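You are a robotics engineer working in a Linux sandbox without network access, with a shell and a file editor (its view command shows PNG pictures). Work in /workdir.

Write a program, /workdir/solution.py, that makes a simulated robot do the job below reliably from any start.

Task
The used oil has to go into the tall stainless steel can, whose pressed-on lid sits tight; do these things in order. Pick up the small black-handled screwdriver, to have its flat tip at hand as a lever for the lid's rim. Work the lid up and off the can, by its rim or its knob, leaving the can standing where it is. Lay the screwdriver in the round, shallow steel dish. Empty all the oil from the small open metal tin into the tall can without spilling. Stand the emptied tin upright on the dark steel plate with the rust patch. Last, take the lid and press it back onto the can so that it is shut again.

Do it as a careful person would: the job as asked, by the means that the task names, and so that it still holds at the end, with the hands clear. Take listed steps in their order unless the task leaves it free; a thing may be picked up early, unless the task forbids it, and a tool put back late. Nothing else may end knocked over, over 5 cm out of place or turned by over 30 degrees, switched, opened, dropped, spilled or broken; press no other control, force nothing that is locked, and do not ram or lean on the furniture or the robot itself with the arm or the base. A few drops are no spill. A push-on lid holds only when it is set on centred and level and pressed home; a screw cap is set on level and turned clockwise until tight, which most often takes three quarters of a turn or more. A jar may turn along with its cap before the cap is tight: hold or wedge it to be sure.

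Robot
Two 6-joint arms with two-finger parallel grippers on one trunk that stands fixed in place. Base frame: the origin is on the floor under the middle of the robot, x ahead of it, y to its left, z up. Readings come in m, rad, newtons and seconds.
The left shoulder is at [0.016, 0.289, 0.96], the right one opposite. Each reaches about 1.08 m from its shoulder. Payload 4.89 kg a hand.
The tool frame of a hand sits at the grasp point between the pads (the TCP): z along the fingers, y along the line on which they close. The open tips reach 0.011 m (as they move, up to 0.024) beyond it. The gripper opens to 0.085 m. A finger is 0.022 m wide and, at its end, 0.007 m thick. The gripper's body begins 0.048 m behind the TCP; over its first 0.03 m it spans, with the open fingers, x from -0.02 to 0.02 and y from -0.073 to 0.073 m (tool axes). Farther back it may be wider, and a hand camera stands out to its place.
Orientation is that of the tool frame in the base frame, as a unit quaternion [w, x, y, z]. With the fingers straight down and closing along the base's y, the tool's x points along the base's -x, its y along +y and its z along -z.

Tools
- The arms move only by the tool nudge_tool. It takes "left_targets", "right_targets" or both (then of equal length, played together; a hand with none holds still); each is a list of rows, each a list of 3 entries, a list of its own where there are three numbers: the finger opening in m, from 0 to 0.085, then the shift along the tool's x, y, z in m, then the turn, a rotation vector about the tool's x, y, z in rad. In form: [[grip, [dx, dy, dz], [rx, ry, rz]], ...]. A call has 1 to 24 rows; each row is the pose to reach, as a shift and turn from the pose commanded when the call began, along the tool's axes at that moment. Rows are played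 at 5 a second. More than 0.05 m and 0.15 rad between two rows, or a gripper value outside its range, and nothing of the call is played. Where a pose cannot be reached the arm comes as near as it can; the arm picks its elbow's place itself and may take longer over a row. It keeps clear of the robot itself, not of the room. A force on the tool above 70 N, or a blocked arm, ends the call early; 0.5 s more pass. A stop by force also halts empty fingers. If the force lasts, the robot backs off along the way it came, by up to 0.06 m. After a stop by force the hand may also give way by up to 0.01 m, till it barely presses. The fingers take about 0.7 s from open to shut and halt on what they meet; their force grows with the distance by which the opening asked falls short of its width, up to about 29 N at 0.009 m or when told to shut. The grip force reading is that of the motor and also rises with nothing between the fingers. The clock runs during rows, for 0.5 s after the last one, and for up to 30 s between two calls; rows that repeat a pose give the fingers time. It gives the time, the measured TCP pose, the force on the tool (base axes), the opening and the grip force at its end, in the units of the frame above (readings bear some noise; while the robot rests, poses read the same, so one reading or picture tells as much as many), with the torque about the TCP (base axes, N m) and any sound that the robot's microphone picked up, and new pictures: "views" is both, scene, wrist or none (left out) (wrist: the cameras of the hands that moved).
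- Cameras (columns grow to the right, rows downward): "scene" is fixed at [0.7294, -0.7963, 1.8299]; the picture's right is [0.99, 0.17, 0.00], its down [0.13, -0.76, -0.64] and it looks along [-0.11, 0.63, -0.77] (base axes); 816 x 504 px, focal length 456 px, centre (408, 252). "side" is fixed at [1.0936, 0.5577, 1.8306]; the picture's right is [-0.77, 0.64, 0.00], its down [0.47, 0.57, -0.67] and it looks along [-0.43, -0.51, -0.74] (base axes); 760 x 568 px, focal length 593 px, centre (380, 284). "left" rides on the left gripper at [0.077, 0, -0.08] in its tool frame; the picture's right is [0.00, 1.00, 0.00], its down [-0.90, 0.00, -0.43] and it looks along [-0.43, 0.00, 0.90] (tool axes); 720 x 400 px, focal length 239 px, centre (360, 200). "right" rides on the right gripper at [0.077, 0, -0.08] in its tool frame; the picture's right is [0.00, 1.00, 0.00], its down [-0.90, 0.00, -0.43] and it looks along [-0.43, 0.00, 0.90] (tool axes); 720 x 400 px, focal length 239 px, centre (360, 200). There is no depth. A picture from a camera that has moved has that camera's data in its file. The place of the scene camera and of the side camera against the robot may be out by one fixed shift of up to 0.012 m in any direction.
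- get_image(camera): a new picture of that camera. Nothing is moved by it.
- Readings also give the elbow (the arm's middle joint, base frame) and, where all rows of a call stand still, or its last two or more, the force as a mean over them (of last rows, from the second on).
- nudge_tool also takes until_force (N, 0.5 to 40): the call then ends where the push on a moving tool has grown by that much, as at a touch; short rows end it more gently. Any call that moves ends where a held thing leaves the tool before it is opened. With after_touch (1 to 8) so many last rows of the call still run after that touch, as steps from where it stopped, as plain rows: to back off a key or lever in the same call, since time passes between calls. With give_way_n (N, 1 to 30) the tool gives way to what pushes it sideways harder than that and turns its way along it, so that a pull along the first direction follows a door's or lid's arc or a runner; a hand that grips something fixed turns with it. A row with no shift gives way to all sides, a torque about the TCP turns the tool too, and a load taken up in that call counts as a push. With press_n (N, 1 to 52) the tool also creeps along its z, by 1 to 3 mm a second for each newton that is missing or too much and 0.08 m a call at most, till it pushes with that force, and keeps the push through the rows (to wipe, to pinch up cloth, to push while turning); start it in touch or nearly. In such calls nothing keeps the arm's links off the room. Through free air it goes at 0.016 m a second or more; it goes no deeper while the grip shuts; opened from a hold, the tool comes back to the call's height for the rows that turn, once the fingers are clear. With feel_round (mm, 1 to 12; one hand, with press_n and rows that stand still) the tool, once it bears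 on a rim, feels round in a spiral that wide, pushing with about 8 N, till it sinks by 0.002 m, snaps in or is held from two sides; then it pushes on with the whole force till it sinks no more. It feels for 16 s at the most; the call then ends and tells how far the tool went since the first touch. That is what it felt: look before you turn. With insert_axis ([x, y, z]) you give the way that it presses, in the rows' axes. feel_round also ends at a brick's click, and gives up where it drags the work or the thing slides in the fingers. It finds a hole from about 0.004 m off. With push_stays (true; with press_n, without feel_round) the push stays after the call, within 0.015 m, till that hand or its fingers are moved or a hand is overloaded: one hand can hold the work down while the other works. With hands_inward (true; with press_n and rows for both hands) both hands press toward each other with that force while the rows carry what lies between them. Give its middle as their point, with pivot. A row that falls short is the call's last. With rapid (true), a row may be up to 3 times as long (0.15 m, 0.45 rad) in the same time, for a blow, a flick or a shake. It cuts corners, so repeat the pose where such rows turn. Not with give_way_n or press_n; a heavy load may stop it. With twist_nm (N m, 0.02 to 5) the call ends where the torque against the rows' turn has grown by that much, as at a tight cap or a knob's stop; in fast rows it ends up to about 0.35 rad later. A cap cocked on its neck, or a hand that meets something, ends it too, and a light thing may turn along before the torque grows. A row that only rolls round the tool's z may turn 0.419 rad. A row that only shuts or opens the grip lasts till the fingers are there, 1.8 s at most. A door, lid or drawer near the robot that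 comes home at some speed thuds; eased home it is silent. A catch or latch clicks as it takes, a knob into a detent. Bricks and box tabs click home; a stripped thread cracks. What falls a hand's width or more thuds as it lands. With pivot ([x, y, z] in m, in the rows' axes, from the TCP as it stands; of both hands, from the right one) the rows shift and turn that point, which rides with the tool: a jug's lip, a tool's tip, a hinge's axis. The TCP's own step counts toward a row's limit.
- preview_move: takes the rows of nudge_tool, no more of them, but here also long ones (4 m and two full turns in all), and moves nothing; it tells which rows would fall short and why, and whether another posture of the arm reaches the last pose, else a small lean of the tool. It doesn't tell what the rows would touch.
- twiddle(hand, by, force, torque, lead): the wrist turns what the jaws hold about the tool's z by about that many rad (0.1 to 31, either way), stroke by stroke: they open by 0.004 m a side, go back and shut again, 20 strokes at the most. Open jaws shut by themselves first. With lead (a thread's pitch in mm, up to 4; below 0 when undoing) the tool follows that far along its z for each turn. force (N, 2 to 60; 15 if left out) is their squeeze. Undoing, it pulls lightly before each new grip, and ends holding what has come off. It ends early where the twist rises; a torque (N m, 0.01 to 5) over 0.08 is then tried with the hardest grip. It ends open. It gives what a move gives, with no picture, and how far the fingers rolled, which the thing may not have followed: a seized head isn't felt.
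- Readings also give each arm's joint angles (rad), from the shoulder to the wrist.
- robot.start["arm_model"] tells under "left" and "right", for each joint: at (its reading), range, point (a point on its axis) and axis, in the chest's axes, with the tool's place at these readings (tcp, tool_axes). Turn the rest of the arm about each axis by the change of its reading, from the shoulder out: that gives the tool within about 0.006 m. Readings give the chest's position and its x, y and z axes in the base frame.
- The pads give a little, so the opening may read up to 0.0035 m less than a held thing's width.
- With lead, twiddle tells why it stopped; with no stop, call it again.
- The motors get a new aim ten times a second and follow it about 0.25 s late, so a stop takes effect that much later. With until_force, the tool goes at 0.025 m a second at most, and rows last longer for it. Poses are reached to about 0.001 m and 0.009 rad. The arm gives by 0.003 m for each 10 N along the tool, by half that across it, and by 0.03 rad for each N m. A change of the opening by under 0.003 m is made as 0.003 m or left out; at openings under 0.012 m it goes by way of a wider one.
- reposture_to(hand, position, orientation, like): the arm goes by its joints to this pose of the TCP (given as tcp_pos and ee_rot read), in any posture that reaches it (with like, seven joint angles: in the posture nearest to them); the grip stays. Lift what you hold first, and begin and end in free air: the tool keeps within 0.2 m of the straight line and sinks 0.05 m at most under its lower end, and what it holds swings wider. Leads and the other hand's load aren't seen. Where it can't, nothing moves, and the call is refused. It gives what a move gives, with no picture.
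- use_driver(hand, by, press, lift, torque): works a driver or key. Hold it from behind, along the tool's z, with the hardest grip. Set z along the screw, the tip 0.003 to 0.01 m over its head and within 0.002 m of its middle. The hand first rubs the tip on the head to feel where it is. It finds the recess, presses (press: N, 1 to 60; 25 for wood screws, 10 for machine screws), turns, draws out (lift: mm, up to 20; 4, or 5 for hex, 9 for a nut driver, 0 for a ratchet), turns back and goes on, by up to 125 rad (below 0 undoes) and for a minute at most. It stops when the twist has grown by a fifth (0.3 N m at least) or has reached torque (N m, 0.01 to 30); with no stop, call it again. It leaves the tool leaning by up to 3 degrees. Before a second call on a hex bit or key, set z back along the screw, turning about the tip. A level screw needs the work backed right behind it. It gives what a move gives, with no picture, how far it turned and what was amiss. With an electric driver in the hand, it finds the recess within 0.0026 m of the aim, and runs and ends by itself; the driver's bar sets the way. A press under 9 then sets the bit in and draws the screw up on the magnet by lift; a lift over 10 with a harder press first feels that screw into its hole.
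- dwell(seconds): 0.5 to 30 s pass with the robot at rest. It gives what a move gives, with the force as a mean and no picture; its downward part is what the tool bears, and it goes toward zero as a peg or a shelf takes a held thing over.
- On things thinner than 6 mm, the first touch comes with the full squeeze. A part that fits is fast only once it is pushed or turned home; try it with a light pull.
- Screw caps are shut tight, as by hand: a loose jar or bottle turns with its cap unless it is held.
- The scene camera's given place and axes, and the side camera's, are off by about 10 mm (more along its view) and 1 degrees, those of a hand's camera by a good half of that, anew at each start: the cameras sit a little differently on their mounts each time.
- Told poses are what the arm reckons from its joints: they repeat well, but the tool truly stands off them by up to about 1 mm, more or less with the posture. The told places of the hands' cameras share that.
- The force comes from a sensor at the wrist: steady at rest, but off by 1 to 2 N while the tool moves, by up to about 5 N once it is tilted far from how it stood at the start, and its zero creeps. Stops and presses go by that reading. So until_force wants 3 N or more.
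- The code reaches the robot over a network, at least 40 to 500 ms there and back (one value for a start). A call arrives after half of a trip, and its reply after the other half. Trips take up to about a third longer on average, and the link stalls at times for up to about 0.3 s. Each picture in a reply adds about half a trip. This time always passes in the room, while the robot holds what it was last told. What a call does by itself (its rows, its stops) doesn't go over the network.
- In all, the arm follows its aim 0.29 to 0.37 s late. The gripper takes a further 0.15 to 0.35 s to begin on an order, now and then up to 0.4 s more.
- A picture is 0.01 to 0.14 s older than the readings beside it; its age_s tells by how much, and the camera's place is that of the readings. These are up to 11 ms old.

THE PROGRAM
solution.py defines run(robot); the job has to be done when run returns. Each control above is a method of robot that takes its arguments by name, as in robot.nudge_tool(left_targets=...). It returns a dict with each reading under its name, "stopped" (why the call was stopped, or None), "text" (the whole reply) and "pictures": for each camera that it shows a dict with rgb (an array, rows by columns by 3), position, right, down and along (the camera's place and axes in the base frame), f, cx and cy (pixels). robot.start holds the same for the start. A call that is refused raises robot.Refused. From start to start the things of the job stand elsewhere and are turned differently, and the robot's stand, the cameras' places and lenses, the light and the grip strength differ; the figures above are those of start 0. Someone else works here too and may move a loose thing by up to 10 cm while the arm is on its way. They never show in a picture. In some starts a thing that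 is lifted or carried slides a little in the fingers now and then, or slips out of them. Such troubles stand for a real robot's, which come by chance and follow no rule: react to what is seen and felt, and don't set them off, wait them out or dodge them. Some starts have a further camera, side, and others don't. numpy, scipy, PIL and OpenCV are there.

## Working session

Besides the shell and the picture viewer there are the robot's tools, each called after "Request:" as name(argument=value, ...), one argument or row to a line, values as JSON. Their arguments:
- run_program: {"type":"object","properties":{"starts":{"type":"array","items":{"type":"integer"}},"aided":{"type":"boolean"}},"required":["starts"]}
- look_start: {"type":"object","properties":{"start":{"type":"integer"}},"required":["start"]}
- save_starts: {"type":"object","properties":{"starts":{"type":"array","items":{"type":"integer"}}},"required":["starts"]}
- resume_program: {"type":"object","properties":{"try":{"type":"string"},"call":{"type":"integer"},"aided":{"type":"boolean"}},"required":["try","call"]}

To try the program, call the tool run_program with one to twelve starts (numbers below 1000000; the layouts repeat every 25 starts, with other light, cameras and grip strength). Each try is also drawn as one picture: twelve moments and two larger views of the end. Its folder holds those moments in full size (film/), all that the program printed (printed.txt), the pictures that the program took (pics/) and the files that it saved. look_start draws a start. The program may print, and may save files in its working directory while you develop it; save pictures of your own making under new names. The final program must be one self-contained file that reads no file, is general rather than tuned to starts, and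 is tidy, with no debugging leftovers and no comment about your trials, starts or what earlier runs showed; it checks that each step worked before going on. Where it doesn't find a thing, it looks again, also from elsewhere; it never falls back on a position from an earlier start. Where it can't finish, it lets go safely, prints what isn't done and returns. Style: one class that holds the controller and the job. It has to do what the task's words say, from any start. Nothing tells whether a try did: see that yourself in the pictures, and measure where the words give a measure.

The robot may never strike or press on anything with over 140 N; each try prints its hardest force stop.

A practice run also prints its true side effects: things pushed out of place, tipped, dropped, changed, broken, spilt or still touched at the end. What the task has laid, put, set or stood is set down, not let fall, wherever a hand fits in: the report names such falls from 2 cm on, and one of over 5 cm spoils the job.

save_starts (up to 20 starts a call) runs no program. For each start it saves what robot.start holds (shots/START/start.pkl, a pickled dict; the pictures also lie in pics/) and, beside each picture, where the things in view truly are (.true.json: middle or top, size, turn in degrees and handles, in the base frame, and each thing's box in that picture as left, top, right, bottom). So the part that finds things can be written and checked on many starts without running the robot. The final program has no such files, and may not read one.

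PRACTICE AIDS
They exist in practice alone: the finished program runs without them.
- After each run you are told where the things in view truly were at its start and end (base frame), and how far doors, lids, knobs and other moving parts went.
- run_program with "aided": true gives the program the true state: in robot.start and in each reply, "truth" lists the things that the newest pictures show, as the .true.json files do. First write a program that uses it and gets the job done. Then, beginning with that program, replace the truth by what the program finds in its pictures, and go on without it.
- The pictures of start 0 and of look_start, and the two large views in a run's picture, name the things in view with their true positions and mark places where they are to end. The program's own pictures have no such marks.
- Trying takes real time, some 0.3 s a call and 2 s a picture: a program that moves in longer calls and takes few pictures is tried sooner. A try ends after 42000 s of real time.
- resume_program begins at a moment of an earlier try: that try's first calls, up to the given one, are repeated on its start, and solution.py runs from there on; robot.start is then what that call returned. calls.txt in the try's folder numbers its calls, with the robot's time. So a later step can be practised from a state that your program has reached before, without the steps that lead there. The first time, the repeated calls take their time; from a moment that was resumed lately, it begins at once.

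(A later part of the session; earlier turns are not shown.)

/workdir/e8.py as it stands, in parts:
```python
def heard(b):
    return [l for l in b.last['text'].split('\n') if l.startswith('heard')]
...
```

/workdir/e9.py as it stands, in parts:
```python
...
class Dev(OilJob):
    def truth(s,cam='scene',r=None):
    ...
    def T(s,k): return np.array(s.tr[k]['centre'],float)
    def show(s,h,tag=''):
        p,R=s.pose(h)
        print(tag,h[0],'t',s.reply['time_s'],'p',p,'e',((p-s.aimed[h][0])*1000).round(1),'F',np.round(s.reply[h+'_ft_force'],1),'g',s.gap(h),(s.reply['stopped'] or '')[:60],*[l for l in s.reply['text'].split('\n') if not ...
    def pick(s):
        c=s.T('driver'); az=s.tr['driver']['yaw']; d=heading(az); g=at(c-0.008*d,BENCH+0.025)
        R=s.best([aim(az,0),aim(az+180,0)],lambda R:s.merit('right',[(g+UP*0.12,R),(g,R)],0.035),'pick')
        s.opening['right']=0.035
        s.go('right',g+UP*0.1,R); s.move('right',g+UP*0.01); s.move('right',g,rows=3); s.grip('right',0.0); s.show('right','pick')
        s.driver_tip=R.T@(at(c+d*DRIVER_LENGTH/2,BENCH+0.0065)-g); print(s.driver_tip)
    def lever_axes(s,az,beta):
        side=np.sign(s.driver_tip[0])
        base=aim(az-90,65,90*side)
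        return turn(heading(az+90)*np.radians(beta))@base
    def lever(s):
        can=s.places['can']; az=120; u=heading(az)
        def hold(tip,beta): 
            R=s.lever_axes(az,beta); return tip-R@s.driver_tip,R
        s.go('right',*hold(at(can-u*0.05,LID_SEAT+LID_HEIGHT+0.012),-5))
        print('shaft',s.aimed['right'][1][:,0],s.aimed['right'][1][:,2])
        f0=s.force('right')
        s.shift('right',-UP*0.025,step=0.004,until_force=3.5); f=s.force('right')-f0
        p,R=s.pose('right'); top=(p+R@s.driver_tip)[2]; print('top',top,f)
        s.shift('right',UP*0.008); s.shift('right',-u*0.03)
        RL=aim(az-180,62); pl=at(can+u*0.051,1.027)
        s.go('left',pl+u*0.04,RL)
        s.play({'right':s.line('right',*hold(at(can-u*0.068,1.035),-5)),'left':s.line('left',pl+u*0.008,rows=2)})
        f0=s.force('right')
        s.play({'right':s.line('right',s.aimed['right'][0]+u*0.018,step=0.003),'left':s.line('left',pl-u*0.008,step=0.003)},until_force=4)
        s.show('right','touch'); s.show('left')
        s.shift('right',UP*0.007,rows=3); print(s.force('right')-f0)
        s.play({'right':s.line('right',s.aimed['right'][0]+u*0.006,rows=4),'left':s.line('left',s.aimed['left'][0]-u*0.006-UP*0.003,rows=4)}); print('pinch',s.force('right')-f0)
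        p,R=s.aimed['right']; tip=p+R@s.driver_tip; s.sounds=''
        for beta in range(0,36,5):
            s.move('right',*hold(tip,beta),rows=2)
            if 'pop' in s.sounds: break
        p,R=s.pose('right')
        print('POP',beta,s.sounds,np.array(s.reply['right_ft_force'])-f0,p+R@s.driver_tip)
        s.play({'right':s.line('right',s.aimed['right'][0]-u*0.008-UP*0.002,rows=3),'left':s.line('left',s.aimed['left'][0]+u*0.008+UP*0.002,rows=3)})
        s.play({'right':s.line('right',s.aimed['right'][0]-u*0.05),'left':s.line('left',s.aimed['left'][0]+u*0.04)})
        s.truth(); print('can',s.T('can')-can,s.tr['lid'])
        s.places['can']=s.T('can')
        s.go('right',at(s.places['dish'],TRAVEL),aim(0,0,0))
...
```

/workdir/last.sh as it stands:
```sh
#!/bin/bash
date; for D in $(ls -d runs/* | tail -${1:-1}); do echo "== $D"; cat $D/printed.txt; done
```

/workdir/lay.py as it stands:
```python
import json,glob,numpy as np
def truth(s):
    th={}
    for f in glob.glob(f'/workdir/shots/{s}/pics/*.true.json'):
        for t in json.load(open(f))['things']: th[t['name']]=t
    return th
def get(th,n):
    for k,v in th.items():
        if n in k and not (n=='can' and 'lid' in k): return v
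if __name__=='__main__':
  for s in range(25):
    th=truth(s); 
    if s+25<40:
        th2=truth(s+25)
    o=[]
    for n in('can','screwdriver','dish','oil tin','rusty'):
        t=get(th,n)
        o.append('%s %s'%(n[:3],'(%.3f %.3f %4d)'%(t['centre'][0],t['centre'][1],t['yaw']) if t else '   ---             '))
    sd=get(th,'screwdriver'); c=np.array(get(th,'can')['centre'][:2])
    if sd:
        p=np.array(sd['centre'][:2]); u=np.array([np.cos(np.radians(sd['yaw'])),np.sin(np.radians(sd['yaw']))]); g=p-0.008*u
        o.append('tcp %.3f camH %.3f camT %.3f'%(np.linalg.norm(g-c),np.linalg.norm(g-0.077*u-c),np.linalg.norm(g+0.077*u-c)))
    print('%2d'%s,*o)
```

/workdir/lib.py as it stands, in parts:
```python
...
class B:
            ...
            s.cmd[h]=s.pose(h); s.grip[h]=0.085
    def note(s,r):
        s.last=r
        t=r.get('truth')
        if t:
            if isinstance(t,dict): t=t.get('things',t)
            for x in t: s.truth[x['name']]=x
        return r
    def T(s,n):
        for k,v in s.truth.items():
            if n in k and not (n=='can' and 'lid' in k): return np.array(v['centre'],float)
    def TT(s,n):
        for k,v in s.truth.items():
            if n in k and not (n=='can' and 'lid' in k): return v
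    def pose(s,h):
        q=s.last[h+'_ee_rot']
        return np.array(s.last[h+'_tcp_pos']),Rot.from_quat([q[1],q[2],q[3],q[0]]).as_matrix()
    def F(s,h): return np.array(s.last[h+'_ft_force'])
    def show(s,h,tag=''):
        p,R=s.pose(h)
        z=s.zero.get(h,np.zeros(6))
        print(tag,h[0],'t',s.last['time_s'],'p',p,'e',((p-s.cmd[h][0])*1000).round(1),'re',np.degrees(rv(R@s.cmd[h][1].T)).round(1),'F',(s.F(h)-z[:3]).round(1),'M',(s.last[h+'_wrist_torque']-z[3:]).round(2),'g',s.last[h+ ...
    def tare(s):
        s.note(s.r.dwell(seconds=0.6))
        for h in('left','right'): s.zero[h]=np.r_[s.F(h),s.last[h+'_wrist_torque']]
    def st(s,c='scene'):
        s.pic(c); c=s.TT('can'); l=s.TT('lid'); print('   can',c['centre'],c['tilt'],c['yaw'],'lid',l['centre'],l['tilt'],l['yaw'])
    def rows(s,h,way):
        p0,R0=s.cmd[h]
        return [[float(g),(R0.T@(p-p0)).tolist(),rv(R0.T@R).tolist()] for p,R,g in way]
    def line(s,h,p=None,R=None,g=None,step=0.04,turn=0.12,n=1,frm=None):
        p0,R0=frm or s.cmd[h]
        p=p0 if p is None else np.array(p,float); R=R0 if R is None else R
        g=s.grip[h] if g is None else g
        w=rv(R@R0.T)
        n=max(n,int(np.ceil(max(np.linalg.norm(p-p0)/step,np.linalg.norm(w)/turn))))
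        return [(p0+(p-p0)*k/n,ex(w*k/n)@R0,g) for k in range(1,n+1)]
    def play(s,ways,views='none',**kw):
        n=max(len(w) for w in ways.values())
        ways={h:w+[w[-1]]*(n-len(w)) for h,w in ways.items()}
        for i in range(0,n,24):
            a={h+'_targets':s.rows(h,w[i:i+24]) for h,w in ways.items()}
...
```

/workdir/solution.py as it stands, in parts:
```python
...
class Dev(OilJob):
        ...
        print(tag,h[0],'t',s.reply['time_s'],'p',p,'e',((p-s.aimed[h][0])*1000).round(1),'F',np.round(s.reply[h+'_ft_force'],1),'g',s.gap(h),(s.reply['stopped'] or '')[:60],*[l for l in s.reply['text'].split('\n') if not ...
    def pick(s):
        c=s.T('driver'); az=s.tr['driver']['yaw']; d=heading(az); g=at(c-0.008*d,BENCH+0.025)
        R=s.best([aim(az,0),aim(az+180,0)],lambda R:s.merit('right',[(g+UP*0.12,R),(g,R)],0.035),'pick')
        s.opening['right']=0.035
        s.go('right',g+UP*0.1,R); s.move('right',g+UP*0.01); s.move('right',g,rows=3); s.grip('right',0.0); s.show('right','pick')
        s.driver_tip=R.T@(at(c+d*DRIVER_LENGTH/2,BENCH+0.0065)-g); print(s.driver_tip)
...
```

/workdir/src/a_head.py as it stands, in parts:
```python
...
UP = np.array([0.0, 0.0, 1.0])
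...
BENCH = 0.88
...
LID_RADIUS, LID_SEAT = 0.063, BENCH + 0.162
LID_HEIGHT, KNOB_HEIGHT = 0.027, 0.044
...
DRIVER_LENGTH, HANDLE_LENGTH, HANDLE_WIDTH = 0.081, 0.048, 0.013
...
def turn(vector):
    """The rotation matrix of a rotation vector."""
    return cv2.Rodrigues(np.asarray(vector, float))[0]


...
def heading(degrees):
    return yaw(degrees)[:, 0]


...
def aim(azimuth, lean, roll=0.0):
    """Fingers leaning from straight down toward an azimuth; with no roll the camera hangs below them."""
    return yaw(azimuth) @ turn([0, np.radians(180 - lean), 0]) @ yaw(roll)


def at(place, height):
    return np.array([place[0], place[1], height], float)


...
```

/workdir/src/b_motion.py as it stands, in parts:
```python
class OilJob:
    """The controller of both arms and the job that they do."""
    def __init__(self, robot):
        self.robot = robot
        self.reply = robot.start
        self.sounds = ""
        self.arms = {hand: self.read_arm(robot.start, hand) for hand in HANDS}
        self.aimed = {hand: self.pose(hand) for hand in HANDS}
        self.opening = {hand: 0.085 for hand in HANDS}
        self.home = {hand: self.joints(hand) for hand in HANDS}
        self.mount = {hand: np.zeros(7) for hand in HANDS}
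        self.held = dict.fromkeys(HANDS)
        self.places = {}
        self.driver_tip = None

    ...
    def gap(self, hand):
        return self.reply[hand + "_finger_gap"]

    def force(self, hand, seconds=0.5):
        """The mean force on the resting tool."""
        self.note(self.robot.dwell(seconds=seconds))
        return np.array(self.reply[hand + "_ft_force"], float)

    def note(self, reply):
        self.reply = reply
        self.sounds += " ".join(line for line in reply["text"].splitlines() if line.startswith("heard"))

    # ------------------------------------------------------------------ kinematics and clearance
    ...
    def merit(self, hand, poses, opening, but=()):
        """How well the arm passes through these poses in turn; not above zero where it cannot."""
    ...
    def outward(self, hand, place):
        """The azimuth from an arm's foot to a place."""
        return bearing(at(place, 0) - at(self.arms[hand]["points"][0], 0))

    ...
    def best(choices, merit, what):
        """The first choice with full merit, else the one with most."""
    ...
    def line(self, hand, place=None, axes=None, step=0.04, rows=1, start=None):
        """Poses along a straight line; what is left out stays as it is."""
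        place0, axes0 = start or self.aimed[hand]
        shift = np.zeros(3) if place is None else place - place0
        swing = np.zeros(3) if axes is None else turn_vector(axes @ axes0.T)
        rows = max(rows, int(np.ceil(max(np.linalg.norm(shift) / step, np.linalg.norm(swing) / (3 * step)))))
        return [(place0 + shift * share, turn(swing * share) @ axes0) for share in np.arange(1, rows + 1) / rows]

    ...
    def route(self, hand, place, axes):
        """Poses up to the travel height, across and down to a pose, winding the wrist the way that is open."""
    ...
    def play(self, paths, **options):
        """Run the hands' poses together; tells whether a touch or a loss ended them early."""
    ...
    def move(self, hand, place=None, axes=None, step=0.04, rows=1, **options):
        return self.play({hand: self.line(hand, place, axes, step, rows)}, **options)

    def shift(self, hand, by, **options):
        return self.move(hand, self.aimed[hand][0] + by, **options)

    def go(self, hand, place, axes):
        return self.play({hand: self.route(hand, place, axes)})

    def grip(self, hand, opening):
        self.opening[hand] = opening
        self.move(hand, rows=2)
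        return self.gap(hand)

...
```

View /workdir/runs/014_start7/film.png

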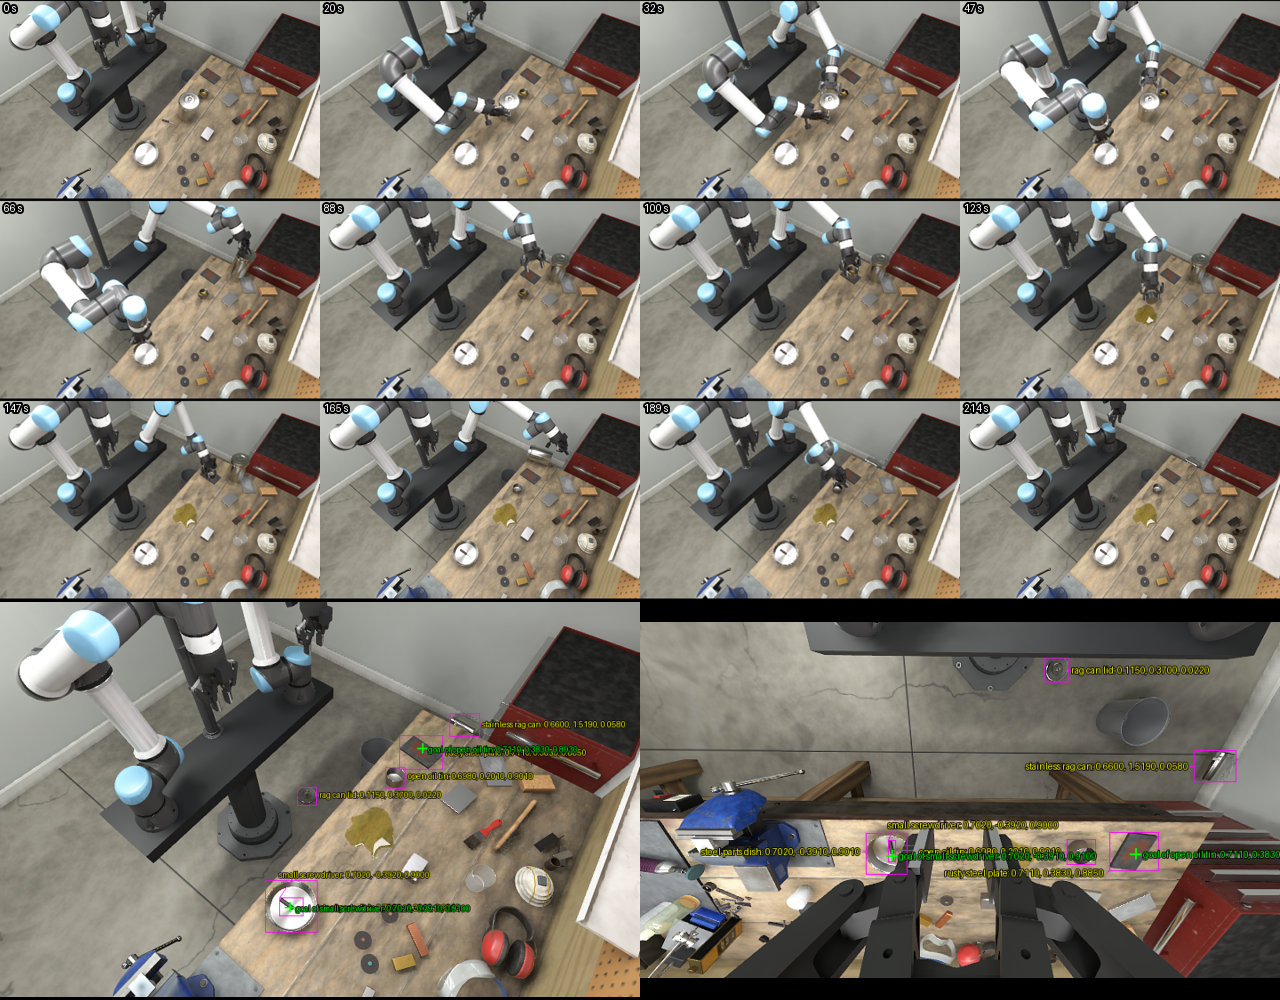

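```bash
cd /workdir && python - <<'EOF'
s=open('e9.py').read()
head=s[:s.index('    def lever(s):')]
open('dev0.py','w').write(head)
open('e10.py','w').write('''
    def note(s,r):
        OilJob.note(s,r)
        h=[l for l in r['text'].split('\\n') if l.startswith('heard')]
        if h: print('    t',r['time_s'],h)
    def st(s,tag):
        s.truth(); print('  ',tag,'can',s.T('can'),s.tr['can']['tilt'],'lid',s.T('lid'),s.tr['lid']['tilt'])
    def lever(s,more):
        can=s.places['can']; az=120; u=heading(az)
        def hold(tip,beta): 
            R=s.lever_axes(az,beta); return tip-R@s.driver_tip,R
        RL=aim(az-180,62); pl=at(can+u*0.051,1.027)
        s.play({'right':s.route('right',*hold(at(can-u*0.09,1.035),-5)),'left':s.route('left',pl+u*0.04,RL)})
        s.play({'right':s.line('right',*hold(at(can-u*0.068,1.035),-5)),'left':s.line('left',pl+u*0.008,rows=2)})
        f0=s.force('right')
        s.play({'right':s.line('right',s.aimed['right'][0]+u*0.018,step=0.003),'left':s.line('left',pl-u*0.008,step=0.003)},until_force=4)
        s.shift('right',UP*0.007,rows=3)
        s.play({'right':s.line('right',s.aimed['right'][0]+u*0.006,rows=4),'left':s.line('left',s.aimed['left'][0]-u*0.006-UP*0.003,rows=4)}); print('pinch',s.force('right')-f0)
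        p,R=s.aimed['right']; tip=p+R@s.driver_tip; s.sounds=''
        for beta in range(0,36,5):
            s.move('right',*hold(tip,beta),rows=2)
            if 'pop' in s.sounds: break
        print('POP',beta); s.st('popped')
        if more:
            for k in range(3):
                s.move('right',*hold(tip+UP*0.002*(k+1),beta+5*(k+1)),rows=2); print(s.force('right')-f0); s.st('more')
        s.play({'right':s.line('right',s.aimed['right'][0]-u*0.008,rows=3),'left':s.line('left',s.aimed['left'][0]+u*0.008+UP*0.002,rows=3)}); s.st('eased')
        s.play({'right':s.line('right',s.aimed['right'][0]-u*0.05),'left':s.line('left',s.aimed['left'][0]+u*0.04)})
        s.st('away')
        s.places['can']=s.T('can')
    def knob(s,c,seat,az):
        R=aim(az,45); return at(c,seat+0.043)-0.012*R[:,2],R
    def lid_off(s):
        can=s.places['can']; az=s.outward('left',can)
        p,R=s.knob(can,LID_SEAT,az); s.opening['left']=0.05
        s.go('left',p+UP*0.04,R); s.st('over'); s.move('left',p,rows=4); f0=s.force('left'); s.grip('left',0.0); s.show('left','knob'); print(s.force('left')-f0); s.st('gripped')
        for k in range(4):
            s.shift('left',UP*0.002,rows=2); print('load',s.force('left')-f0); s.st('lift')
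        s.move('left',p,rows=3); s.grip('left',0.05)
def run(robot):
    s=Dev(robot); s.truth(r=robot.start)
    for k in ('can','dish','tin','plate'): s.places[k]=s.T(k)
    s.pick(); s.lever(abs(s.T('can')[0]-0.743)>0.002); s.lid_off()
''')
EOF
cat src/a_head.py src/b_motion.py dev0.py e10.py > solution.py; python fake.py 7 | tail -3
```

```text
   lift can [ 0.743 -0.019  0.971] 0 lid [ 0.743 -0.019  1.064] 0
    t 50.4 ['heard: pop snap']
    t 51.6 ['heard: pop snap']
```

Request:
run_program(
  starts=[7,11],
  aided=true,
)

```text
start 7: the program ran to its end; ended at 52 s after 39 calls; force stops 0; side effects: rag can was pushed out of place; small driver is still touched; picture: runs/015_start7/film.png
truly, at the start (base frame, m): small screwdriver middle [0.68, -0.138, 0.886], turned 20.0 degrees; stainless rag can middle [0.743, -0.019, 0.971], turned -138.0 degrees; steel parts dish middle [0.702, -0.391, 0.901], turned 45.0 degrees; open oil tin middle [0.758, 0.187, 0.901], turned -89.0 degrees; rusty steel plate middle [0.711, 0.383, 0.885], turned 172.0 degrees; rag can lid middle [0.743, -0.019, 1.064], turned -138.0 degrees
truly, at the end (base frame, m): small screwdriver middle [0.819, -0.15, 1.043], turned 120.0 degrees; stainless rag can middle [0.772, -0.066, 0.972], turned -136.0 degrees; steel parts dish middle [0.702, -0.391, 0.901], turned 45.0 degrees; open oil tin middle [0.758, 0.187, 0.901], turned -89.0 degrees; rusty steel plate middle [0.711, 0.383, 0.885], turned 172.0 degrees; rag can lid middle [0.771, -0.064, 1.065], turned -136.0 degrees; coarse buffing disc middle [0.945, -0.225, 0.885], turned -90.0 degrees; rough steel block middle [0.93, -0.06, 0.895], turned -90.0 degrees; medium buffing disc middle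 [0.922, -0.335, 0.885], turned -90.0 degrees; tarnished copper bar middle [1.045, -0.238, 0.888], turned -33.0 degrees; fine buffing disc middle [0.972, -0.375, 0.885], turned -90.0 degrees; tarnished brass block middle [1.045, -0.315, 0.89], turned -128.0 degrees; plastic rinsing cup middle [1.105, 0.02, 0.918], turned -90.0 degrees; tarnished steel bar middle [1.015, -0.48, 0.889], turned -82.0 degrees; safety goggles middle [1.225, -0.28, 0.917], turned -114.0 degrees; bright steel plate middle [0.925, 0.275, 0.886], turned -101.0 degrees
pick r t 8.5 p [ 0.6726 -0.1415  0.9055] e [ 0.1 -0.8  0.5] F [ 0.1 -0.1  0.1] g 0.0128 
[-0.0485 -0.      0.0185]
pinch [  7.  -12.5  -2.1]
    t 26.0 ['heard: pop']
POP 0
   popped can [ 0.745 -0.021  0.972] 1 lid [ 0.745 -0.02   1.065] 1
    t 27.6 ['heard: snap']
   eased can [ 0.746 -0.022  0.972] 1 lid [ 0.745 -0.021  1.065] 1
   away can [ 0.771 -0.066  0.972] 1 lid [ 0.77  -0.065  1.065] 1
   over can [ 0.771 -0.067  0.972] 1 lid [ 0.77  -0.065  1.065] 1
knob l t 37.2 p [ 0.7636 -0.0604  1.0956] e [-0.4  0.8  2.1] F [1.2 3.3 3.8] g 0.0224 
[0.2 1.5 3.5]
   gripped can [ 0.772 -0.066  0.972] 1 lid [ 0.771 -0.065  1.065] 1
load [-1.2  2.4  0. ]
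   lift can [ 0.772 -0.066  0.972] 1 lid [ 0.771 -0.065  1.065] 1
load [-0.7  2.8 -2.7]
   lift can [ 0.772 -0.066  0.973] 1 lid [ 0.77  -0.065  1.066] 1
load [-1.4  0.9 -4.8]
   lift can [ 0.771 -0.065  0.975] 0 lid [ 0.771 -0.065  1.068] 0
load [-0.5  0.6 -5. ]
   lift can [ 0.771 -0.065  0.977] 0 lid [ 0.771 -0.065  1.07 ] 0

start 11: the program ran to its end; ended at 67 s after 48 calls; force stops 0; side effects: small driver is still touched; picture: runs/015_start11/film.png
truly, at the start (base frame, m): small screwdriver middle [0.701, -0.187, 0.886], turned -60.0 degrees; stainless rag can middle [0.736, -0.017, 0.971], turned 35.0 degrees; steel parts dish middle [0.744, -0.345, 0.901], turned 11.0 degrees; open oil tin middle [0.696, 0.154, 0.901], turned 155.0 degrees; rusty steel plate middle [0.749, 0.507, 0.885], turned -95.0 degrees; rag can lid middle [0.736, -0.017, 1.064], turned 35.0 degrees
truly, at the end (base frame, m): small screwdriver middle [0.81, -0.146, 1.058], turned 120.0 degrees; stainless rag can middle [0.742, -0.022, 0.971], turned 38.0 degrees; steel parts dish middle [0.744, -0.345, 0.901], turned 11.0 degrees; open oil tin middle [0.696, 0.154, 0.901], turned 155.0 degrees; rusty steel plate middle [0.749, 0.507, 0.885], turned -95.0 degrees; rag can lid middle [0.742, -0.021, 1.065], turned 38.0 degrees; coarse buffing disc middle [0.945, -0.175, 0.885], turned -90.0 degrees; medium buffing disc middle [0.922, -0.285, 0.885], turned -90.0 degrees; rough steel block middle [0.93, -0.01, 0.895], turned -90.0 degrees; fine buffing disc middle [0.972, -0.325, 0.885], turned -90.0 degrees; tarnished copper bar middle [1.045, -0.188, 0.888], turned -33.0 degrees; tarnished brass block middle [1.045, -0.265, 0.89], turned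 -128.0 degrees; tarnished steel bar middle [1.015, -0.43, 0.889], turned -82.0 degrees; plastic rinsing cup middle [1.105, 0.07, 0.918], turned -90.0 degrees; safety goggles middle [1.225, -0.23, 0.917], turned -114.0 degrees; hardwood riser block middle [1.12, -0.42, 0.914], turned -95.0 degrees
pick r t 8.8 p [ 0.6966 -0.1797  0.905 ] e [-0.4  0.4  0. ] F [-0.4  0.   0.8] g 0.0128 
[-0.0485 -0.      0.0185]
pinch [  7.9 -11.9  -2.7]
    t 29.2 ['heard: pop']
POP 0
   popped can [ 0.738 -0.017  0.971] 0 lid [ 0.738 -0.017  1.064] 1
[  8.2 -12.1  -4.2]
   more can [ 0.738 -0.017  0.971] 0 lid [ 0.737 -0.016  1.065] 1
[  7.6 -11.8  -3.5]
   more can [ 0.739 -0.018  0.972] 1 lid [ 0.737 -0.016  1.065] 2
    t 36.7 ['heard: snap']
[  7.9 -10.7  -3.7]
   more can [ 0.739 -0.019  0.973] 3 lid [ 0.737 -0.015  1.067] 4
   eased can [ 0.739 -0.019  0.973] 2 lid [ 0.737 -0.015  1.067] 4
   away can [ 0.741 -0.023  0.971] 0 lid [ 0.74  -0.023  1.065] 1
   over can [ 0.741 -0.023  0.971] 0 lid [ 0.74  -0.023  1.065] 1
knob l t 50.3 p [ 0.734  -0.0187  1.0935] e [ 0.1 -0.3  0. ] F [-2.4 -2.6 -0.1] g 0.0225 
[-1.1 -2.   0.4]
   gripped can [ 0.741 -0.023  0.971] 0 lid [ 0.741 -0.022  1.065] 1
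load [-0.6 -1.  -4.8]
   lift can [ 0.742 -0.022  0.972] 0 lid [ 0.742 -0.022  1.065] 1
load [-0.9 -1.  -5.1]
   lift can [ 0.742 -0.022  0.974] 0 lid [ 0.742 -0.022  1.067] 1
load [-0.5 -0.8 -5. ]
   lift can [ 0.742 -0.022  0.975] 0 lid [ 0.742 -0.021  1.069] 1
load [-0.5 -0.7 -4.9]
   lift can [ 0.743 -0.022  0.977] 0 lid [ 0.742 -0.022  1.071] 1
```

```bash
cd /workdir && ./last.sh 2 | cut -c1-200
```

```text
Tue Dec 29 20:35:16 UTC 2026
== runs/015_start11
pick r t 8.8 p [ 0.6966 -0.1797  0.905 ] e [-0.4  0.4  0. ] F [-0.4  0.   0.8] g 0.0128 
[-0.0485 -0.      0.0185]
pinch [  7.9 -11.9  -2.7]
    t 29.2 ['heard: pop']
POP 0
   popped can [ 0.738 -0.017  0.971] 0 lid [ 0.738 -0.017  1.064] 1
[  8.2 -12.1  -4.2]
   more can [ 0.738 -0.017  0.971] 0 lid [ 0.737 -0.016  1.065] 1
[  7.6 -11.8  -3.5]
   more can [ 0.739 -0.018  0.972] 1 lid [ 0.737 -0.016  1.065] 2
    t 36.7 ['heard: snap']
[  7.9 -10.7  -3.7]
   more can [ 0.739 -0.019  0.973] 3 lid [ 0.737 -0.015  1.067] 4
   eased can [ 0.739 -0.019  0.973] 2 lid [ 0.737 -0.015  1.067] 4
   away can [ 0.741 -0.023  0.971] 0 lid [ 0.74  -0.023  1.065] 1
   over can [ 0.741 -0.023  0.971] 0 lid [ 0.74  -0.023  1.065] 1
knob l t 50.3 p [ 0.734  -0.0187  1.0935] e [ 0.1 -0.3  0. ] F [-2.4 -2.6 -0.1] g 0.0225 
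[-1.1 -2.   0.4]
   gripped can [ 0.741 -0.023  0.971] 0 lid [ 0.741 -0.022  1.065] 1
load [-0.6 -1.  -4.8]
   lift can [ 0.742 -0.022  0.972] 0 lid [ 0.742 -0.022  1.065] 1
load [-0.9 -1.  -5.1]
   lift can [ 0.742 -0.022  0.974] 0 lid [ 0.742 -0.022  1.067] 1
load [-0.5 -0.8 -5. ]
   lift can [ 0.742 -0.022  0.975] 0 lid [ 0.742 -0.021  1.069] 1
load [-0.5 -0.7 -4.9]
   lift can [ 0.743 -0.022  0.977] 0 lid [ 0.742 -0.022  1.071] 1
== runs/015_start7
pick r t 8.5 p [ 0.6726 -0.1415  0.9055] e [ 0.1 -0.8  0.5] F [ 0.1 -0.1  0.1] g 0.0128 
[-0.0485 -0.      0.0185]
pinch [  7.  -12.5  -2.1]
    t 26.0 ['heard: pop']
POP 0
   popped can [ 0.745 -0.021  0.972] 1 lid [ 0.745 -0.02   1.065] 1
    t 27.6 ['heard: snap']
   eased can [ 0.746 -0.022  0.972] 1 lid [ 0.745 -0.021  1.065] 1
   away can [ 0.771 -0.066  0.972] 1 lid [ 0.77  -0.065  1.065] 1
   over can [ 0.771 -0.067  0.972] 1 lid [ 0.77  -0.065  1.065] 1
knob l t 37.2 p [ 0.7636 -0.0604  1.0956] e [-0.4  0.8  2.1] F [1.2 3.3 3.8] g 0.0224 
[0.2 1.5 3.5]
   gripped can [ 0.772 -0.066  0.972] 1 lid [ 0.771 -0.065  1.065] 1
load [-1.2  2.4  0. ]
   lift can [ 0.772 -0.066  0.972] 1 lid [ 0.771 -0.065  1.065] 1
load [-0.7  2.8 -2.7]
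   lift can [ 0.772 -0.066  0.973] 1 lid [ 0.77  -0.065  1.066] 1
load [-1.4  0.9 -4.8]
   lift can [ 0.771 -0.065  0.975] 0 lid [ 0.771 -0.065  1.068] 0
load [-0.5  0.6 -5. ]
   lift can [ 0.771 -0.065  0.977] 0 lid [ 0.771 -0.065  1.07 ] 0
```

```bash
cd /workdir && python - <<'EOF'
s=open('src/b_motion.py').read()
s=s.replace('''        self.sounds = ""
''','''        self.lid_fast = True
''')
s=s.replace('''        self.sounds += " ".join(line for line in reply["text"].splitlines() if line.startswith("heard"))
''','''        heard = " ".join(line for line in reply["text"].splitlines() if line.startswith("heard"))
        if "pop" in heard or "snap" in heard:
            self.lid_fast = heard.rfind("snap") > heard.rfind("pop")
''')
open('src/b_motion.py','w').write(s)
s=open('dev0.py').read()
s=s[:s.index('    def pick(s):')]+'''    def note(s,r):
        OilJob.note(s,r)
        h=[l for l in r['text'].split('\\n') if l.startswith('heard')]
        if h: print('    t',r['time_s'],h)
    def st(s,tag):
        s.truth(); print('  ',tag,'can',s.T('can'),s.tr['can']['tilt'],'lid',s.T('lid'),s.tr['lid']['tilt'])
    def pick(s):
        c=s.T('driver'); az=s.tr['driver']['yaw']; d=heading(az); g=at(c-0.008*d,BENCH+0.0065)
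        def pose(k):
            flip,lean=k; R=turn(d*np.radians(lean))@aim(az+flip,0); return g-R[:,2]*0.0185+UP*abs(lean)*0.0001,R
        k=s.best([(f,l) for l in (0,8,-8,14,-14) for f in (0,180)],lambda k:s.merit('right',[(pose(k)[0]+UP*0.12,pose(k)[1]),pose(k)],0.028)+0.3,'pick')
        p,R=pose(k); s.opening['right']=0.028
        s.go('right',p+UP*0.1,R); s.move('right',p+UP*0.01); s.move('right',p,rows=3); s.grip('right',0.0); s.show('right','pick %s'%(k,))
        s.driver_tip=R.T@(at(c+d*DRIVER_LENGTH/2,BENCH+0.0065)-p)
    def lever_axes(s,az,beta):
        side=np.sign(s.driver_tip[0])
        return turn(heading(az+90)*np.radians(beta))@aim(az-90,65,90*side)
    def knob(s,c,seat,az):
        R=aim(az,45); return at(c,seat+0.043)-0.012*R[:,2],R
    def lever(s):
        can=s.places['can']; az=120; u=heading(az)
        def hold(tip,beta): 
            R=s.lever_axes(az,beta); return tip-R@s.driver_tip,R
        RL=aim(az-180,62); pl=at(can+u*0.051,1.027)
        s.play({'right':s.route('right',*hold(at(can-u*0.052,LID_SEAT+LID_HEIGHT+0.012),-5)),'left':s.route('left',pl+u*0.04,RL)})
        s.shift('right',-UP*0.025,step=0.004,until_force=3.5)
        p,R=s.pose('right'); top=(p+R@s.driver_tip)[2]; print('top',top)
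        s.play({'right':s.line('right',s.aimed['right'][0]+UP*0.006)+[hold(at(can-u*0.075,top+0.006),-5),hold(at(can-u*0.075,top-0.035),-5),hold(at(can-u*0.067,top-0.035),-5)],'left':s.line('left',pl+u*0.008,rows=3)})
        f0=s.force('right')
        s.play({'right':s.line('right',s.aimed['right'][0]+u*0.018,step=0.003),'left':s.line('left',pl-u*0.008,step=0.003)},until_force=4)
        p,R=s.pose('right'); tip=at(p+R@s.driver_tip,top-0.0295)
        s.move('right',*hold(tip,-5),rows=3); print('up',np.array(s.reply['right_ft_force'])-f0)
        tip=tip+u*0.006
        s.play({'right':s.line('right',*hold(tip,-5),rows=4),'left':s.line('left',s.aimed['left'][0]-u*0.006-UP*0.002,rows=4)}); print('pinch',s.force('right')-f0)
        for beta in (0,4,9,15,22):
            s.play({'right':[hold(tip,b) for b in np.r_[np.linspace(-5,beta,5)[1:],beta,np.linspace(beta,-5,5)[1:] if beta>10 else np.linspace(beta,-5,3)[1:]]]})
            if not s.lid_fast: break
        print('POP',beta,s.lid_fast)
        s.play({'right':s.line('right',s.aimed['right'][0]-u*0.008-UP*0.005,rows=3),'left':s.line('left',s.aimed['left'][0]+u*0.008+UP*0.002,rows=3)})
        s.play({'right':s.line('right',s.aimed['right'][0]-u*0.05-UP*0.005),'left':s.line('left',s.aimed['left'][0]+u*0.04)})
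        s.st('away'); print('moved',s.T('can')-can)
        s.places['can']=s.T('can')
'''
open('dev0.py','w').write(s)
open('e10.py','w').write('''    def lid_off(s):
        can=s.places['can']; az=s.outward('left',can)
        p,R=s.knob(can,LID_SEAT,az); s.opening['left']=0.05
        s.go('left',p+UP*0.04,R); s.move('left',p,rows=4); f0=s.force('left'); s.grip('left',0.0); print('grip',s.gap('left'),s.force('left')-f0)
        s.shift('left',UP*0.006,rows=3); f=s.force('left')-f0; print('load',f)
        if f[2]>-3.2:
            s.shift('left',UP*0.03,rows=6); print('load',s.force('left')-f0); s.st('lifted')
        else: s.move('left',p,rows=3); s.grip('left',0.05)
def run(robot):
    s=Dev(robot); s.truth(r=robot.start)
    for k in ('can','dish','tin','plate'): s.places[k]=s.T(k)
    s.pick(); s.lever(); s.lid_off()
''')
EOF
cat src/a_head.py src/b_motion.py dev0.py e10.py > solution.py; python fake.py 5 13 11 21| grep -E "pick|!!"
```

```text
pick (0, 14) r t 8.0 p [ 0.5728 -0.2814  0.9059] e [0. 0. 0.] F [0. 0. 0.] g 0.0  heard: pop snap
pick (180, 0) r t 7.8 p [ 0.6987 -0.151   0.905 ] e [0. 0. 0.] F [0. 0. 0.] g 0.0  heard: pop snap
pick (0, 0) r t 7.0 p [ 0.697  -0.1801  0.905 ] e [0. 0. 0.] F [0. 0. 0.] g 0.0  heard: pop snap
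pick (0, 0) r t 10.6 p [ 0.7378 -0.1087  0.905 ] e [0. 0. 0.] F [0. 0. 0.] g 0.0  heard: pop snap
```

Request:
run_program(
  starts=[7,11,5,13,4,22],
  aided=true,
)

```text
start 7: the program ran to its end; ended at 48 s after 27 calls; force stops 0; side effects: small driver is still touched; picture: runs/016_start7/film.png
truly, at the start (base frame, m): small screwdriver middle [0.68, -0.138, 0.886], turned 20.0 degrees; stainless rag can middle [0.743, -0.019, 0.971], turned -138.0 degrees; steel parts dish middle [0.702, -0.391, 0.901], turned 45.0 degrees; open oil tin middle [0.758, 0.187, 0.901], turned -89.0 degrees; rusty steel plate middle [0.711, 0.383, 0.885], turned 172.0 degrees; rag can lid middle [0.743, -0.019, 1.064], turned -138.0 degrees
truly, at the end (base frame, m): small screwdriver middle [0.819, -0.149, 1.027], turned 120.0 degrees; stainless rag can middle [0.744, -0.02, 0.971], turned -137.0 degrees; steel parts dish middle [0.702, -0.391, 0.901], turned 45.0 degrees; open oil tin middle [0.758, 0.187, 0.901], turned -89.0 degrees; rusty steel plate middle [0.711, 0.383, 0.885], turned 172.0 degrees; rag can lid middle [0.744, -0.019, 1.064], turned -137.0 degrees; coarse buffing disc middle [0.945, -0.225, 0.885], turned -90.0 degrees; rough steel block middle [0.93, -0.06, 0.895], turned -90.0 degrees; medium buffing disc middle [0.922, -0.335, 0.885], turned -90.0 degrees; tarnished copper bar middle [1.045, -0.238, 0.888], turned -33.0 degrees; fine buffing disc middle [0.972, -0.375, 0.885], turned -90.0 degrees; tarnished brass block middle [1.045, -0.315, 0.89], turned -128.0 degrees; plastic rinsing cup middle [1.105, 0.02, 0.918], turned -90.0 degrees; bright steel plate middle [0.925, 0.275, 0.886], turned -101.0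 degrees; tarnished steel bar middle [1.015, -0.48, 0.889], turned -82.0 degrees; safety goggles middle [1.225, -0.28, 0.917], turned -114.0 degrees
pick (0, 0) r t 8.3 p [ 0.6725 -0.1415  0.9048] e [ 0.  -0.8 -0.2] F [ 0.1 -0.3  0.7] g 0.0128 
top 1.070217110521104
up [ 0.1 -0.7 -1.6]
pinch [  7.9 -13.6  -0.8]
    t 31.0 ['heard: pop']
POP 4 False
    t 32.4 ['heard: snap']
   away can [ 0.744 -0.02   0.971] 0 lid [ 0.744 -0.02   1.064] 0
moved [ 0.001 -0.001  0.   ]
grip 0.0221 [-0.1  0.4  0.2]
load [-0.4 -0.5 -5.2]

start 11: the program ran to its end; ended at 61 s after 30 calls; force stops 0; side effects: small driver is still touched; picture: runs/016_start11/film.png
truly, at the start (base frame, m): small screwdriver middle [0.701, -0.187, 0.886], turned -60.0 degrees; stainless rag can middle [0.736, -0.017, 0.971], turned 35.0 degrees; steel parts dish middle [0.744, -0.345, 0.901], turned 11.0 degrees; open oil tin middle [0.696, 0.154, 0.901], turned 155.0 degrees; rusty steel plate middle [0.749, 0.507, 0.885], turned -95.0 degrees; rag can lid middle [0.736, -0.017, 1.064], turned 35.0 degrees
truly, at the end (base frame, m): small screwdriver middle [0.812, -0.147, 1.028], turned 120.0 degrees; stainless rag can middle [0.739, -0.015, 0.971], turned 38.0 degrees; steel parts dish middle [0.744, -0.345, 0.901], turned 11.0 degrees; open oil tin middle [0.696, 0.154, 0.901], turned 155.0 degrees; rusty steel plate middle [0.749, 0.507, 0.885], turned -95.0 degrees; rag can lid middle [0.739, -0.015, 1.064], turned 38.0 degrees; coarse buffing disc middle [0.945, -0.175, 0.885], turned -90.0 degrees; medium buffing disc middle [0.922, -0.285, 0.885], turned -90.0 degrees; rough steel block middle [0.93, -0.01, 0.895], turned -90.0 degrees; fine buffing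 disc middle [0.972, -0.325, 0.885], turned -90.0 degrees; tarnished copper bar middle [1.045, -0.188, 0.888], turned -33.0 degrees; tarnished brass block middle [1.045, -0.265, 0.89], turned -128.0 degrees; tarnished steel bar middle [1.015, -0.43, 0.889], turned -82.0 degrees; plastic rinsing cup middle [1.105, 0.07, 0.918], turned -90.0 degrees; safety goggles middle [1.225, -0.23, 0.917], turned -114.0 degrees; hardwood riser block middle [1.12, -0.42, 0.914], turned -95.0 degrees
pick (0, 0) r t 8.6 p [ 0.6967 -0.1798  0.905 ] e [-0.3  0.3  0. ] F [-0.4  0.3  0.8] g 0.0128 
top 1.0709082426096432
up [ 0.1  0.7 -3.2]
pinch [  7.9 -12.1  -2.8]
POP 22 True
   away can [ 0.738 -0.016  0.971] 0 lid [ 0.738 -0.016  1.064] 0
moved [0.002 0.001 0.   ]
grip 0.0225 [-0.4 -1.1  0.4]
load [-0.2  0.6 -5.7]

start 5: the program ran to its end; ended at 53 s after 26 calls; force stops 0; side effects: small driver is still touched; picture: runs/016_start5/film.png
truly, at the start (base frame, m): small screwdriver middle [0.578, -0.289, 0.886], turned -85.0 degrees; stainless rag can middle [0.649, -0.092, 0.971], turned 47.0 degrees; steel parts dish middle [0.686, -0.28, 0.901], turned 81.0 degrees; open oil tin middle [0.674, 0.133, 0.901], turned 49.0 degrees; rusty steel plate middle [0.624, 0.413, 0.885], turned 42.0 degrees; rag can lid middle [0.649, -0.092, 1.064], turned 47.0 degrees
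truly, at the end (base frame, m): small screwdriver middle [0.724, -0.222, 1.028], turned 120.0 degrees; stainless rag can middle [0.649, -0.093, 0.971], turned 46.0 degrees; steel parts dish middle [0.686, -0.28, 0.901], turned 81.0 degrees; open oil tin middle [0.674, 0.133, 0.901], turned 49.0 degrees; rusty steel plate middle [0.624, 0.413, 0.885], turned 42.0 degrees; rag can lid middle [0.649, -0.092, 1.063], turned 46.0 degrees; coarse buffing disc middle [0.895, -0.275, 0.885], turned -90.0 degrees; rough steel block middle [0.88, -0.11, 0.895], turned -90.0 degrees; medium buffing disc middle [0.872, -0.385, 0.885], turned -90.0 degrees; fine buffing disc middle [0.922, -0.425, 0.885], turned -90.0 degrees; tarnished copper bar middle [0.995, -0.288, 0.888], turned -33.0 degrees; tarnished brass block middle [0.995, -0.365, 0.89], turned -128.0 degrees; tarnished steel bar middle [0.965, -0.53, 0.889], turned -82.0 degrees; plastic rinsing cup middle [1.055, -0.03, 0.918], turned -90.0 degrees; bright steel plate middle [0.875, 0.225, 0.886], turned -101.0 degrees
pick (0, 14) r t 10.0 p [ 0.5727 -0.2815  0.9061] e [-0.1 -0.1  0.2] F [-0.3 -0.3  2.5] g 0.0127 
top 1.071222845923705
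up [-1.1  0.4 -3.1]
pinch [  6.7 -12.9  -3.2]
    t 33.6 ['heard: pop']
POP 0 False
    t 35.2 ['heard: snap']
   away can [ 0.649 -0.092  0.971] 0 lid [ 0.649 -0.092  1.063] 0
moved [0. 0. 0.]
grip 0.0228 [-1.1 -1.1  0.6]
load [-1.4 -0.2 -4.1]

start 13: the program ran to its end; ended at 58 s after 27 calls; force stops 0; side effects: small driver is still touched; picture: runs/016_start13/film.png
truly, at the start (base frame, m): small screwdriver middle [0.698, -0.159, 0.886], turned -95.0 degrees; stainless rag can middle [0.774, -0.01, 0.971], turned -78.0 degrees; steel parts dish middle [0.693, -0.343, 0.901], turned -156.0 degrees; open oil tin middle [0.647, 0.195, 0.901], turned 64.0 degrees; rusty steel plate middle [0.703, 0.503, 0.885], turned 49.0 degrees; rag can lid middle [0.774, -0.01, 1.064], turned -78.0 degrees
truly, at the end (base frame, m): small screwdriver middle [0.85, -0.141, 1.028], turned 120.0 degrees; stainless rag can middle [0.775, -0.011, 0.971], turned -76.0 degrees; steel parts dish middle [0.693, -0.343, 0.901], turned -156.0 degrees; open oil tin middle [0.647, 0.195, 0.901], turned 64.0 degrees; rusty steel plate middle [0.703, 0.503, 0.885], turned 49.0 degrees; rag can lid middle [0.775, -0.011, 1.064], turned -76.0 degrees; coarse buffing disc middle [0.945, -0.175, 0.885], turned -90.0 degrees; medium buffing disc middle [0.922, -0.285, 0.885], turned -90.0 degrees; rough steel block middle [0.93, -0.01, 0.895], turned -90.0 degrees; tarnished copper bar middle [1.045, -0.188, 0.888], turned -33.0 degrees; fine buffing disc middle [0.972, -0.325, 0.885], turned -90.0 degrees; tarnished brass block middle [1.045, -0.265, 0.89], turned -128.0 degrees; tarnished steel bar middle [1.015, -0.43, 0.889], turned -82.0 degrees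; plastic rinsing cup middle [1.105, 0.07, 0.918], turned -90.0 degrees; safety goggles middle [1.225, -0.23, 0.917], turned -114.0 degrees; hardwood riser block middle [1.12, -0.42, 0.914], turned -95.0 degrees
pick (180, 0) r t 10.1 p [ 0.6987 -0.1509  0.9051] e [0.  0.1 0.1] F [-0.1  0.   0.6] g 0.0127 
top 1.0708050464686527
up [ 0.2  0.3 -2.8]
pinch [  8.3 -12.3  -2.1]
    t 36.7 ['heard: pop']
POP 4 False
    t 38.4 ['heard: snap']
   away can [ 0.775 -0.011  0.971] 0 lid [ 0.775 -0.01   1.064] 0
moved [ 0.001 -0.001  0.   ]
grip 0.0219 [1.5 1.7 0.9]
load [-0.2  0.9 -5.7]

start 4: the program ran to its end; ended at 46 s after 26 calls; force stops 0; side effects: small driver is still touched; picture: runs/016_start4/film.png
truly, at the start (base frame, m): small screwdriver middle [0.664, -0.06, 0.886], turned -173.0 degrees; stainless rag can middle [0.706, 0.235, 0.971], turned -139.0 degrees; steel parts dish middle [0.699, -0.345, 0.901], turned 125.0 degrees; open oil tin middle [0.617, 0.039, 0.901], turned 22.0 degrees; rusty steel plate middle [0.651, 0.422, 0.885], turned -146.0 degrees; rag can lid middle [0.706, 0.235, 1.064], turned -139.0 degrees
truly, at the end (base frame, m): small screwdriver middle [0.781, 0.105, 1.028], turned 120.0 degrees; stainless rag can middle [0.707, 0.234, 0.971], turned -139.0 degrees; steel parts dish middle [0.699, -0.345, 0.901], turned 125.0 degrees; open oil tin middle [0.617, 0.039, 0.901], turned 22.0 degrees; rusty steel plate middle [0.651, 0.422, 0.885], turned -146.0 degrees; rag can lid middle [0.707, 0.235, 1.063], turned -139.0 degrees; rough steel block middle [0.88, -0.01, 0.895], turned -90.0 degrees; bright steel plate middle [0.875, 0.325, 0.886], turned -101.0 degrees; plastic rinsing cup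 middle [1.055, 0.07, 0.918], turned -90.0 degrees; oil brush middle [1.005, 0.25, 0.886], turned -107.0 degrees; coarse buffing disc middle [0.895, -0.175, 0.885], turned -90.0 degrees; tarnished copper bar middle [0.995, -0.188, 0.888], turned -33.0 degrees; wire brush middle [1.085, 0.338, 0.894], turned -99.0 degrees; medium buffing disc middle [0.872, -0.285, 0.885], turned -90.0 degrees; scratched aluminium plate middle [0.925, 0.525, 0.886], turned -52.0 degrees; tarnished brass block middle [0.995, -0.265, 0.89], turned -128.0 degrees
pick (180, 0) r t 8.2 p [ 0.672  -0.059   0.9048] e [ 0.1  0.  -0.2] F [-0.4 -0.9 -0.2] g 0.0129 
top 1.0705964808486765
up [ 0.3 -0.7 -3.3]
pinch [  7.5 -12.1  -2.7]
    t 28.0 ['heard: pop']
POP 0 False
    t 29.4 ['heard: snap']
   away can [0.707 0.234 0.971] 0 lid [0.707 0.234 1.063] 0
moved [ 0.001 -0.001  0.   ]
grip 0.0228 [-0.1 -0.4  0.4]
load [ 0.2  0.5 -4.7]

start 22: the program ran to its end; ended at 61 s after 30 calls; force stops 0; side effects: small driver was dragged, not carried; picture: runs/016_start22/film.png
truly, at the start (base frame, m): small screwdriver middle [0.699, -0.319, 0.886], turned 138.0 degrees; stainless rag can middle [0.816, -0.134, 0.971], turned 76.0 degrees; steel parts dish middle [0.713, -0.461, 0.901], turned 84.0 degrees; open oil tin middle [0.633, 0.1, 0.901], turned -111.0 degrees; rusty steel plate middle [0.77, 0.338, 0.885], turned 170.0 degrees; rag can lid middle [0.816, -0.134, 1.064], turned 76.0 degrees
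truly, at the end (base frame, m): small screwdriver middle [0.761, -0.28, 0.887], turned 159.0 degrees; stainless rag can middle [0.823, -0.148, 0.971], turned 75.0 degrees; steel parts dish middle [0.713, -0.461, 0.901], turned 84.0 degrees; open oil tin middle [0.633, 0.1, 0.901], turned -111.0 degrees; rusty steel plate middle [0.77, 0.338, 0.885], turned 170.0 degrees; rag can lid middle [0.823, -0.148, 1.064], turned 75.0 degrees; medium buffing disc middle [0.922, -0.335, 0.885], turned -90.0 degrees; coarse buffing disc middle [0.945, -0.225, 0.885], turned -90.0 degrees; fine buffing disc middle [0.972, -0.375, 0.885], turned -90.0 degrees; tarnished copper bar middle [1.045, -0.238, 0.888], turned -33.0 degrees; tarnished brass block middle [1.045, -0.315, 0.89], turned -128.0 degrees; rough steel block middle [0.93, -0.06, 0.895], turned -90.0 degrees; tarnished steel bar middle [1.015, -0.48, 0.889], turned -82.0 degrees; hardwood riser block middle [1.12, -0.47, 0.914], turned -95.0 degrees; safety goggles middle [1.225, -0.28, 0.917], turned -114.0 degrees; plastic rinsing cup middle [1.105, 0.02, 0.918], turned -90.0 degrees
pick (0, 0) r t 12.8 p [ 0.7048 -0.3239  0.9051] e [-0.1  0.5  0.1] F [0.1 0.1 0.5] g 0.0 
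top 1.0566688811608107
up [-0.2  0.1  0.1]
pinch [-0.4  0.   0.2]
POP 22 True
   away can [ 0.823 -0.148  0.971] 0 lid [ 0.823 -0.148  1.064] 0
moved [ 0.007 -0.014  0.   ]
grip 0.0227 [1.1 1.6 0.7]
load [-0.2  0.2 -5.4]
```

```bash
cd /workdir && sed -n 8,18p runs/016_start4/calls.txt; cat > e11.py <<'EOF'
def run(robot):
    import pickle
    print('arm_model' in robot.start, robot.start['time_s'], [l for l in robot.start['text'].split('\n') if l.startswith('heard')])
    if 'arm_model' not in robot.start: robot.start['arm_model']=pickle.load(open('/workdir/shots/4/start.pkl','rb'))['arm_model']
    s=Dev(robot); s.opening['right']=0.0; u=heading(120)
    def F(t): print(t,s.reply['time_s'],np.round(s.reply['right_ft_force'],1),np.round(s.reply['left_ft_force'],1))
    for k in range(3): s.force('right',1.0); F('dwell')
    s.st('')
    for k in range(3): s.shift('right',-UP*0.002,rows=2); F('down')
    s.st('')
    for k in range(4): s.shift('right',-u*0.002,rows=2); F('out')
    for k in range(3): s.shift('left',u*0.003,rows=2); F('left')
    s.force('right',2.0); s.st('')
EOF
cat src/a_head.py src/b_motion.py dev0.py e11.py > solution.py
```

```text
8 18.5 s nudge_tool
9 19.7 s dwell
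10 21.4 s nudge_tool
11 22.9 s nudge_tool
12 24.6 s nudge_tool
13 25.8 s dwell
14 28.0 s nudge_tool
15 29.4 s nudge_tool
16 30.7 s nudge_tool
17 30.9 s get_image
18 34.6 s nudge_tool
```

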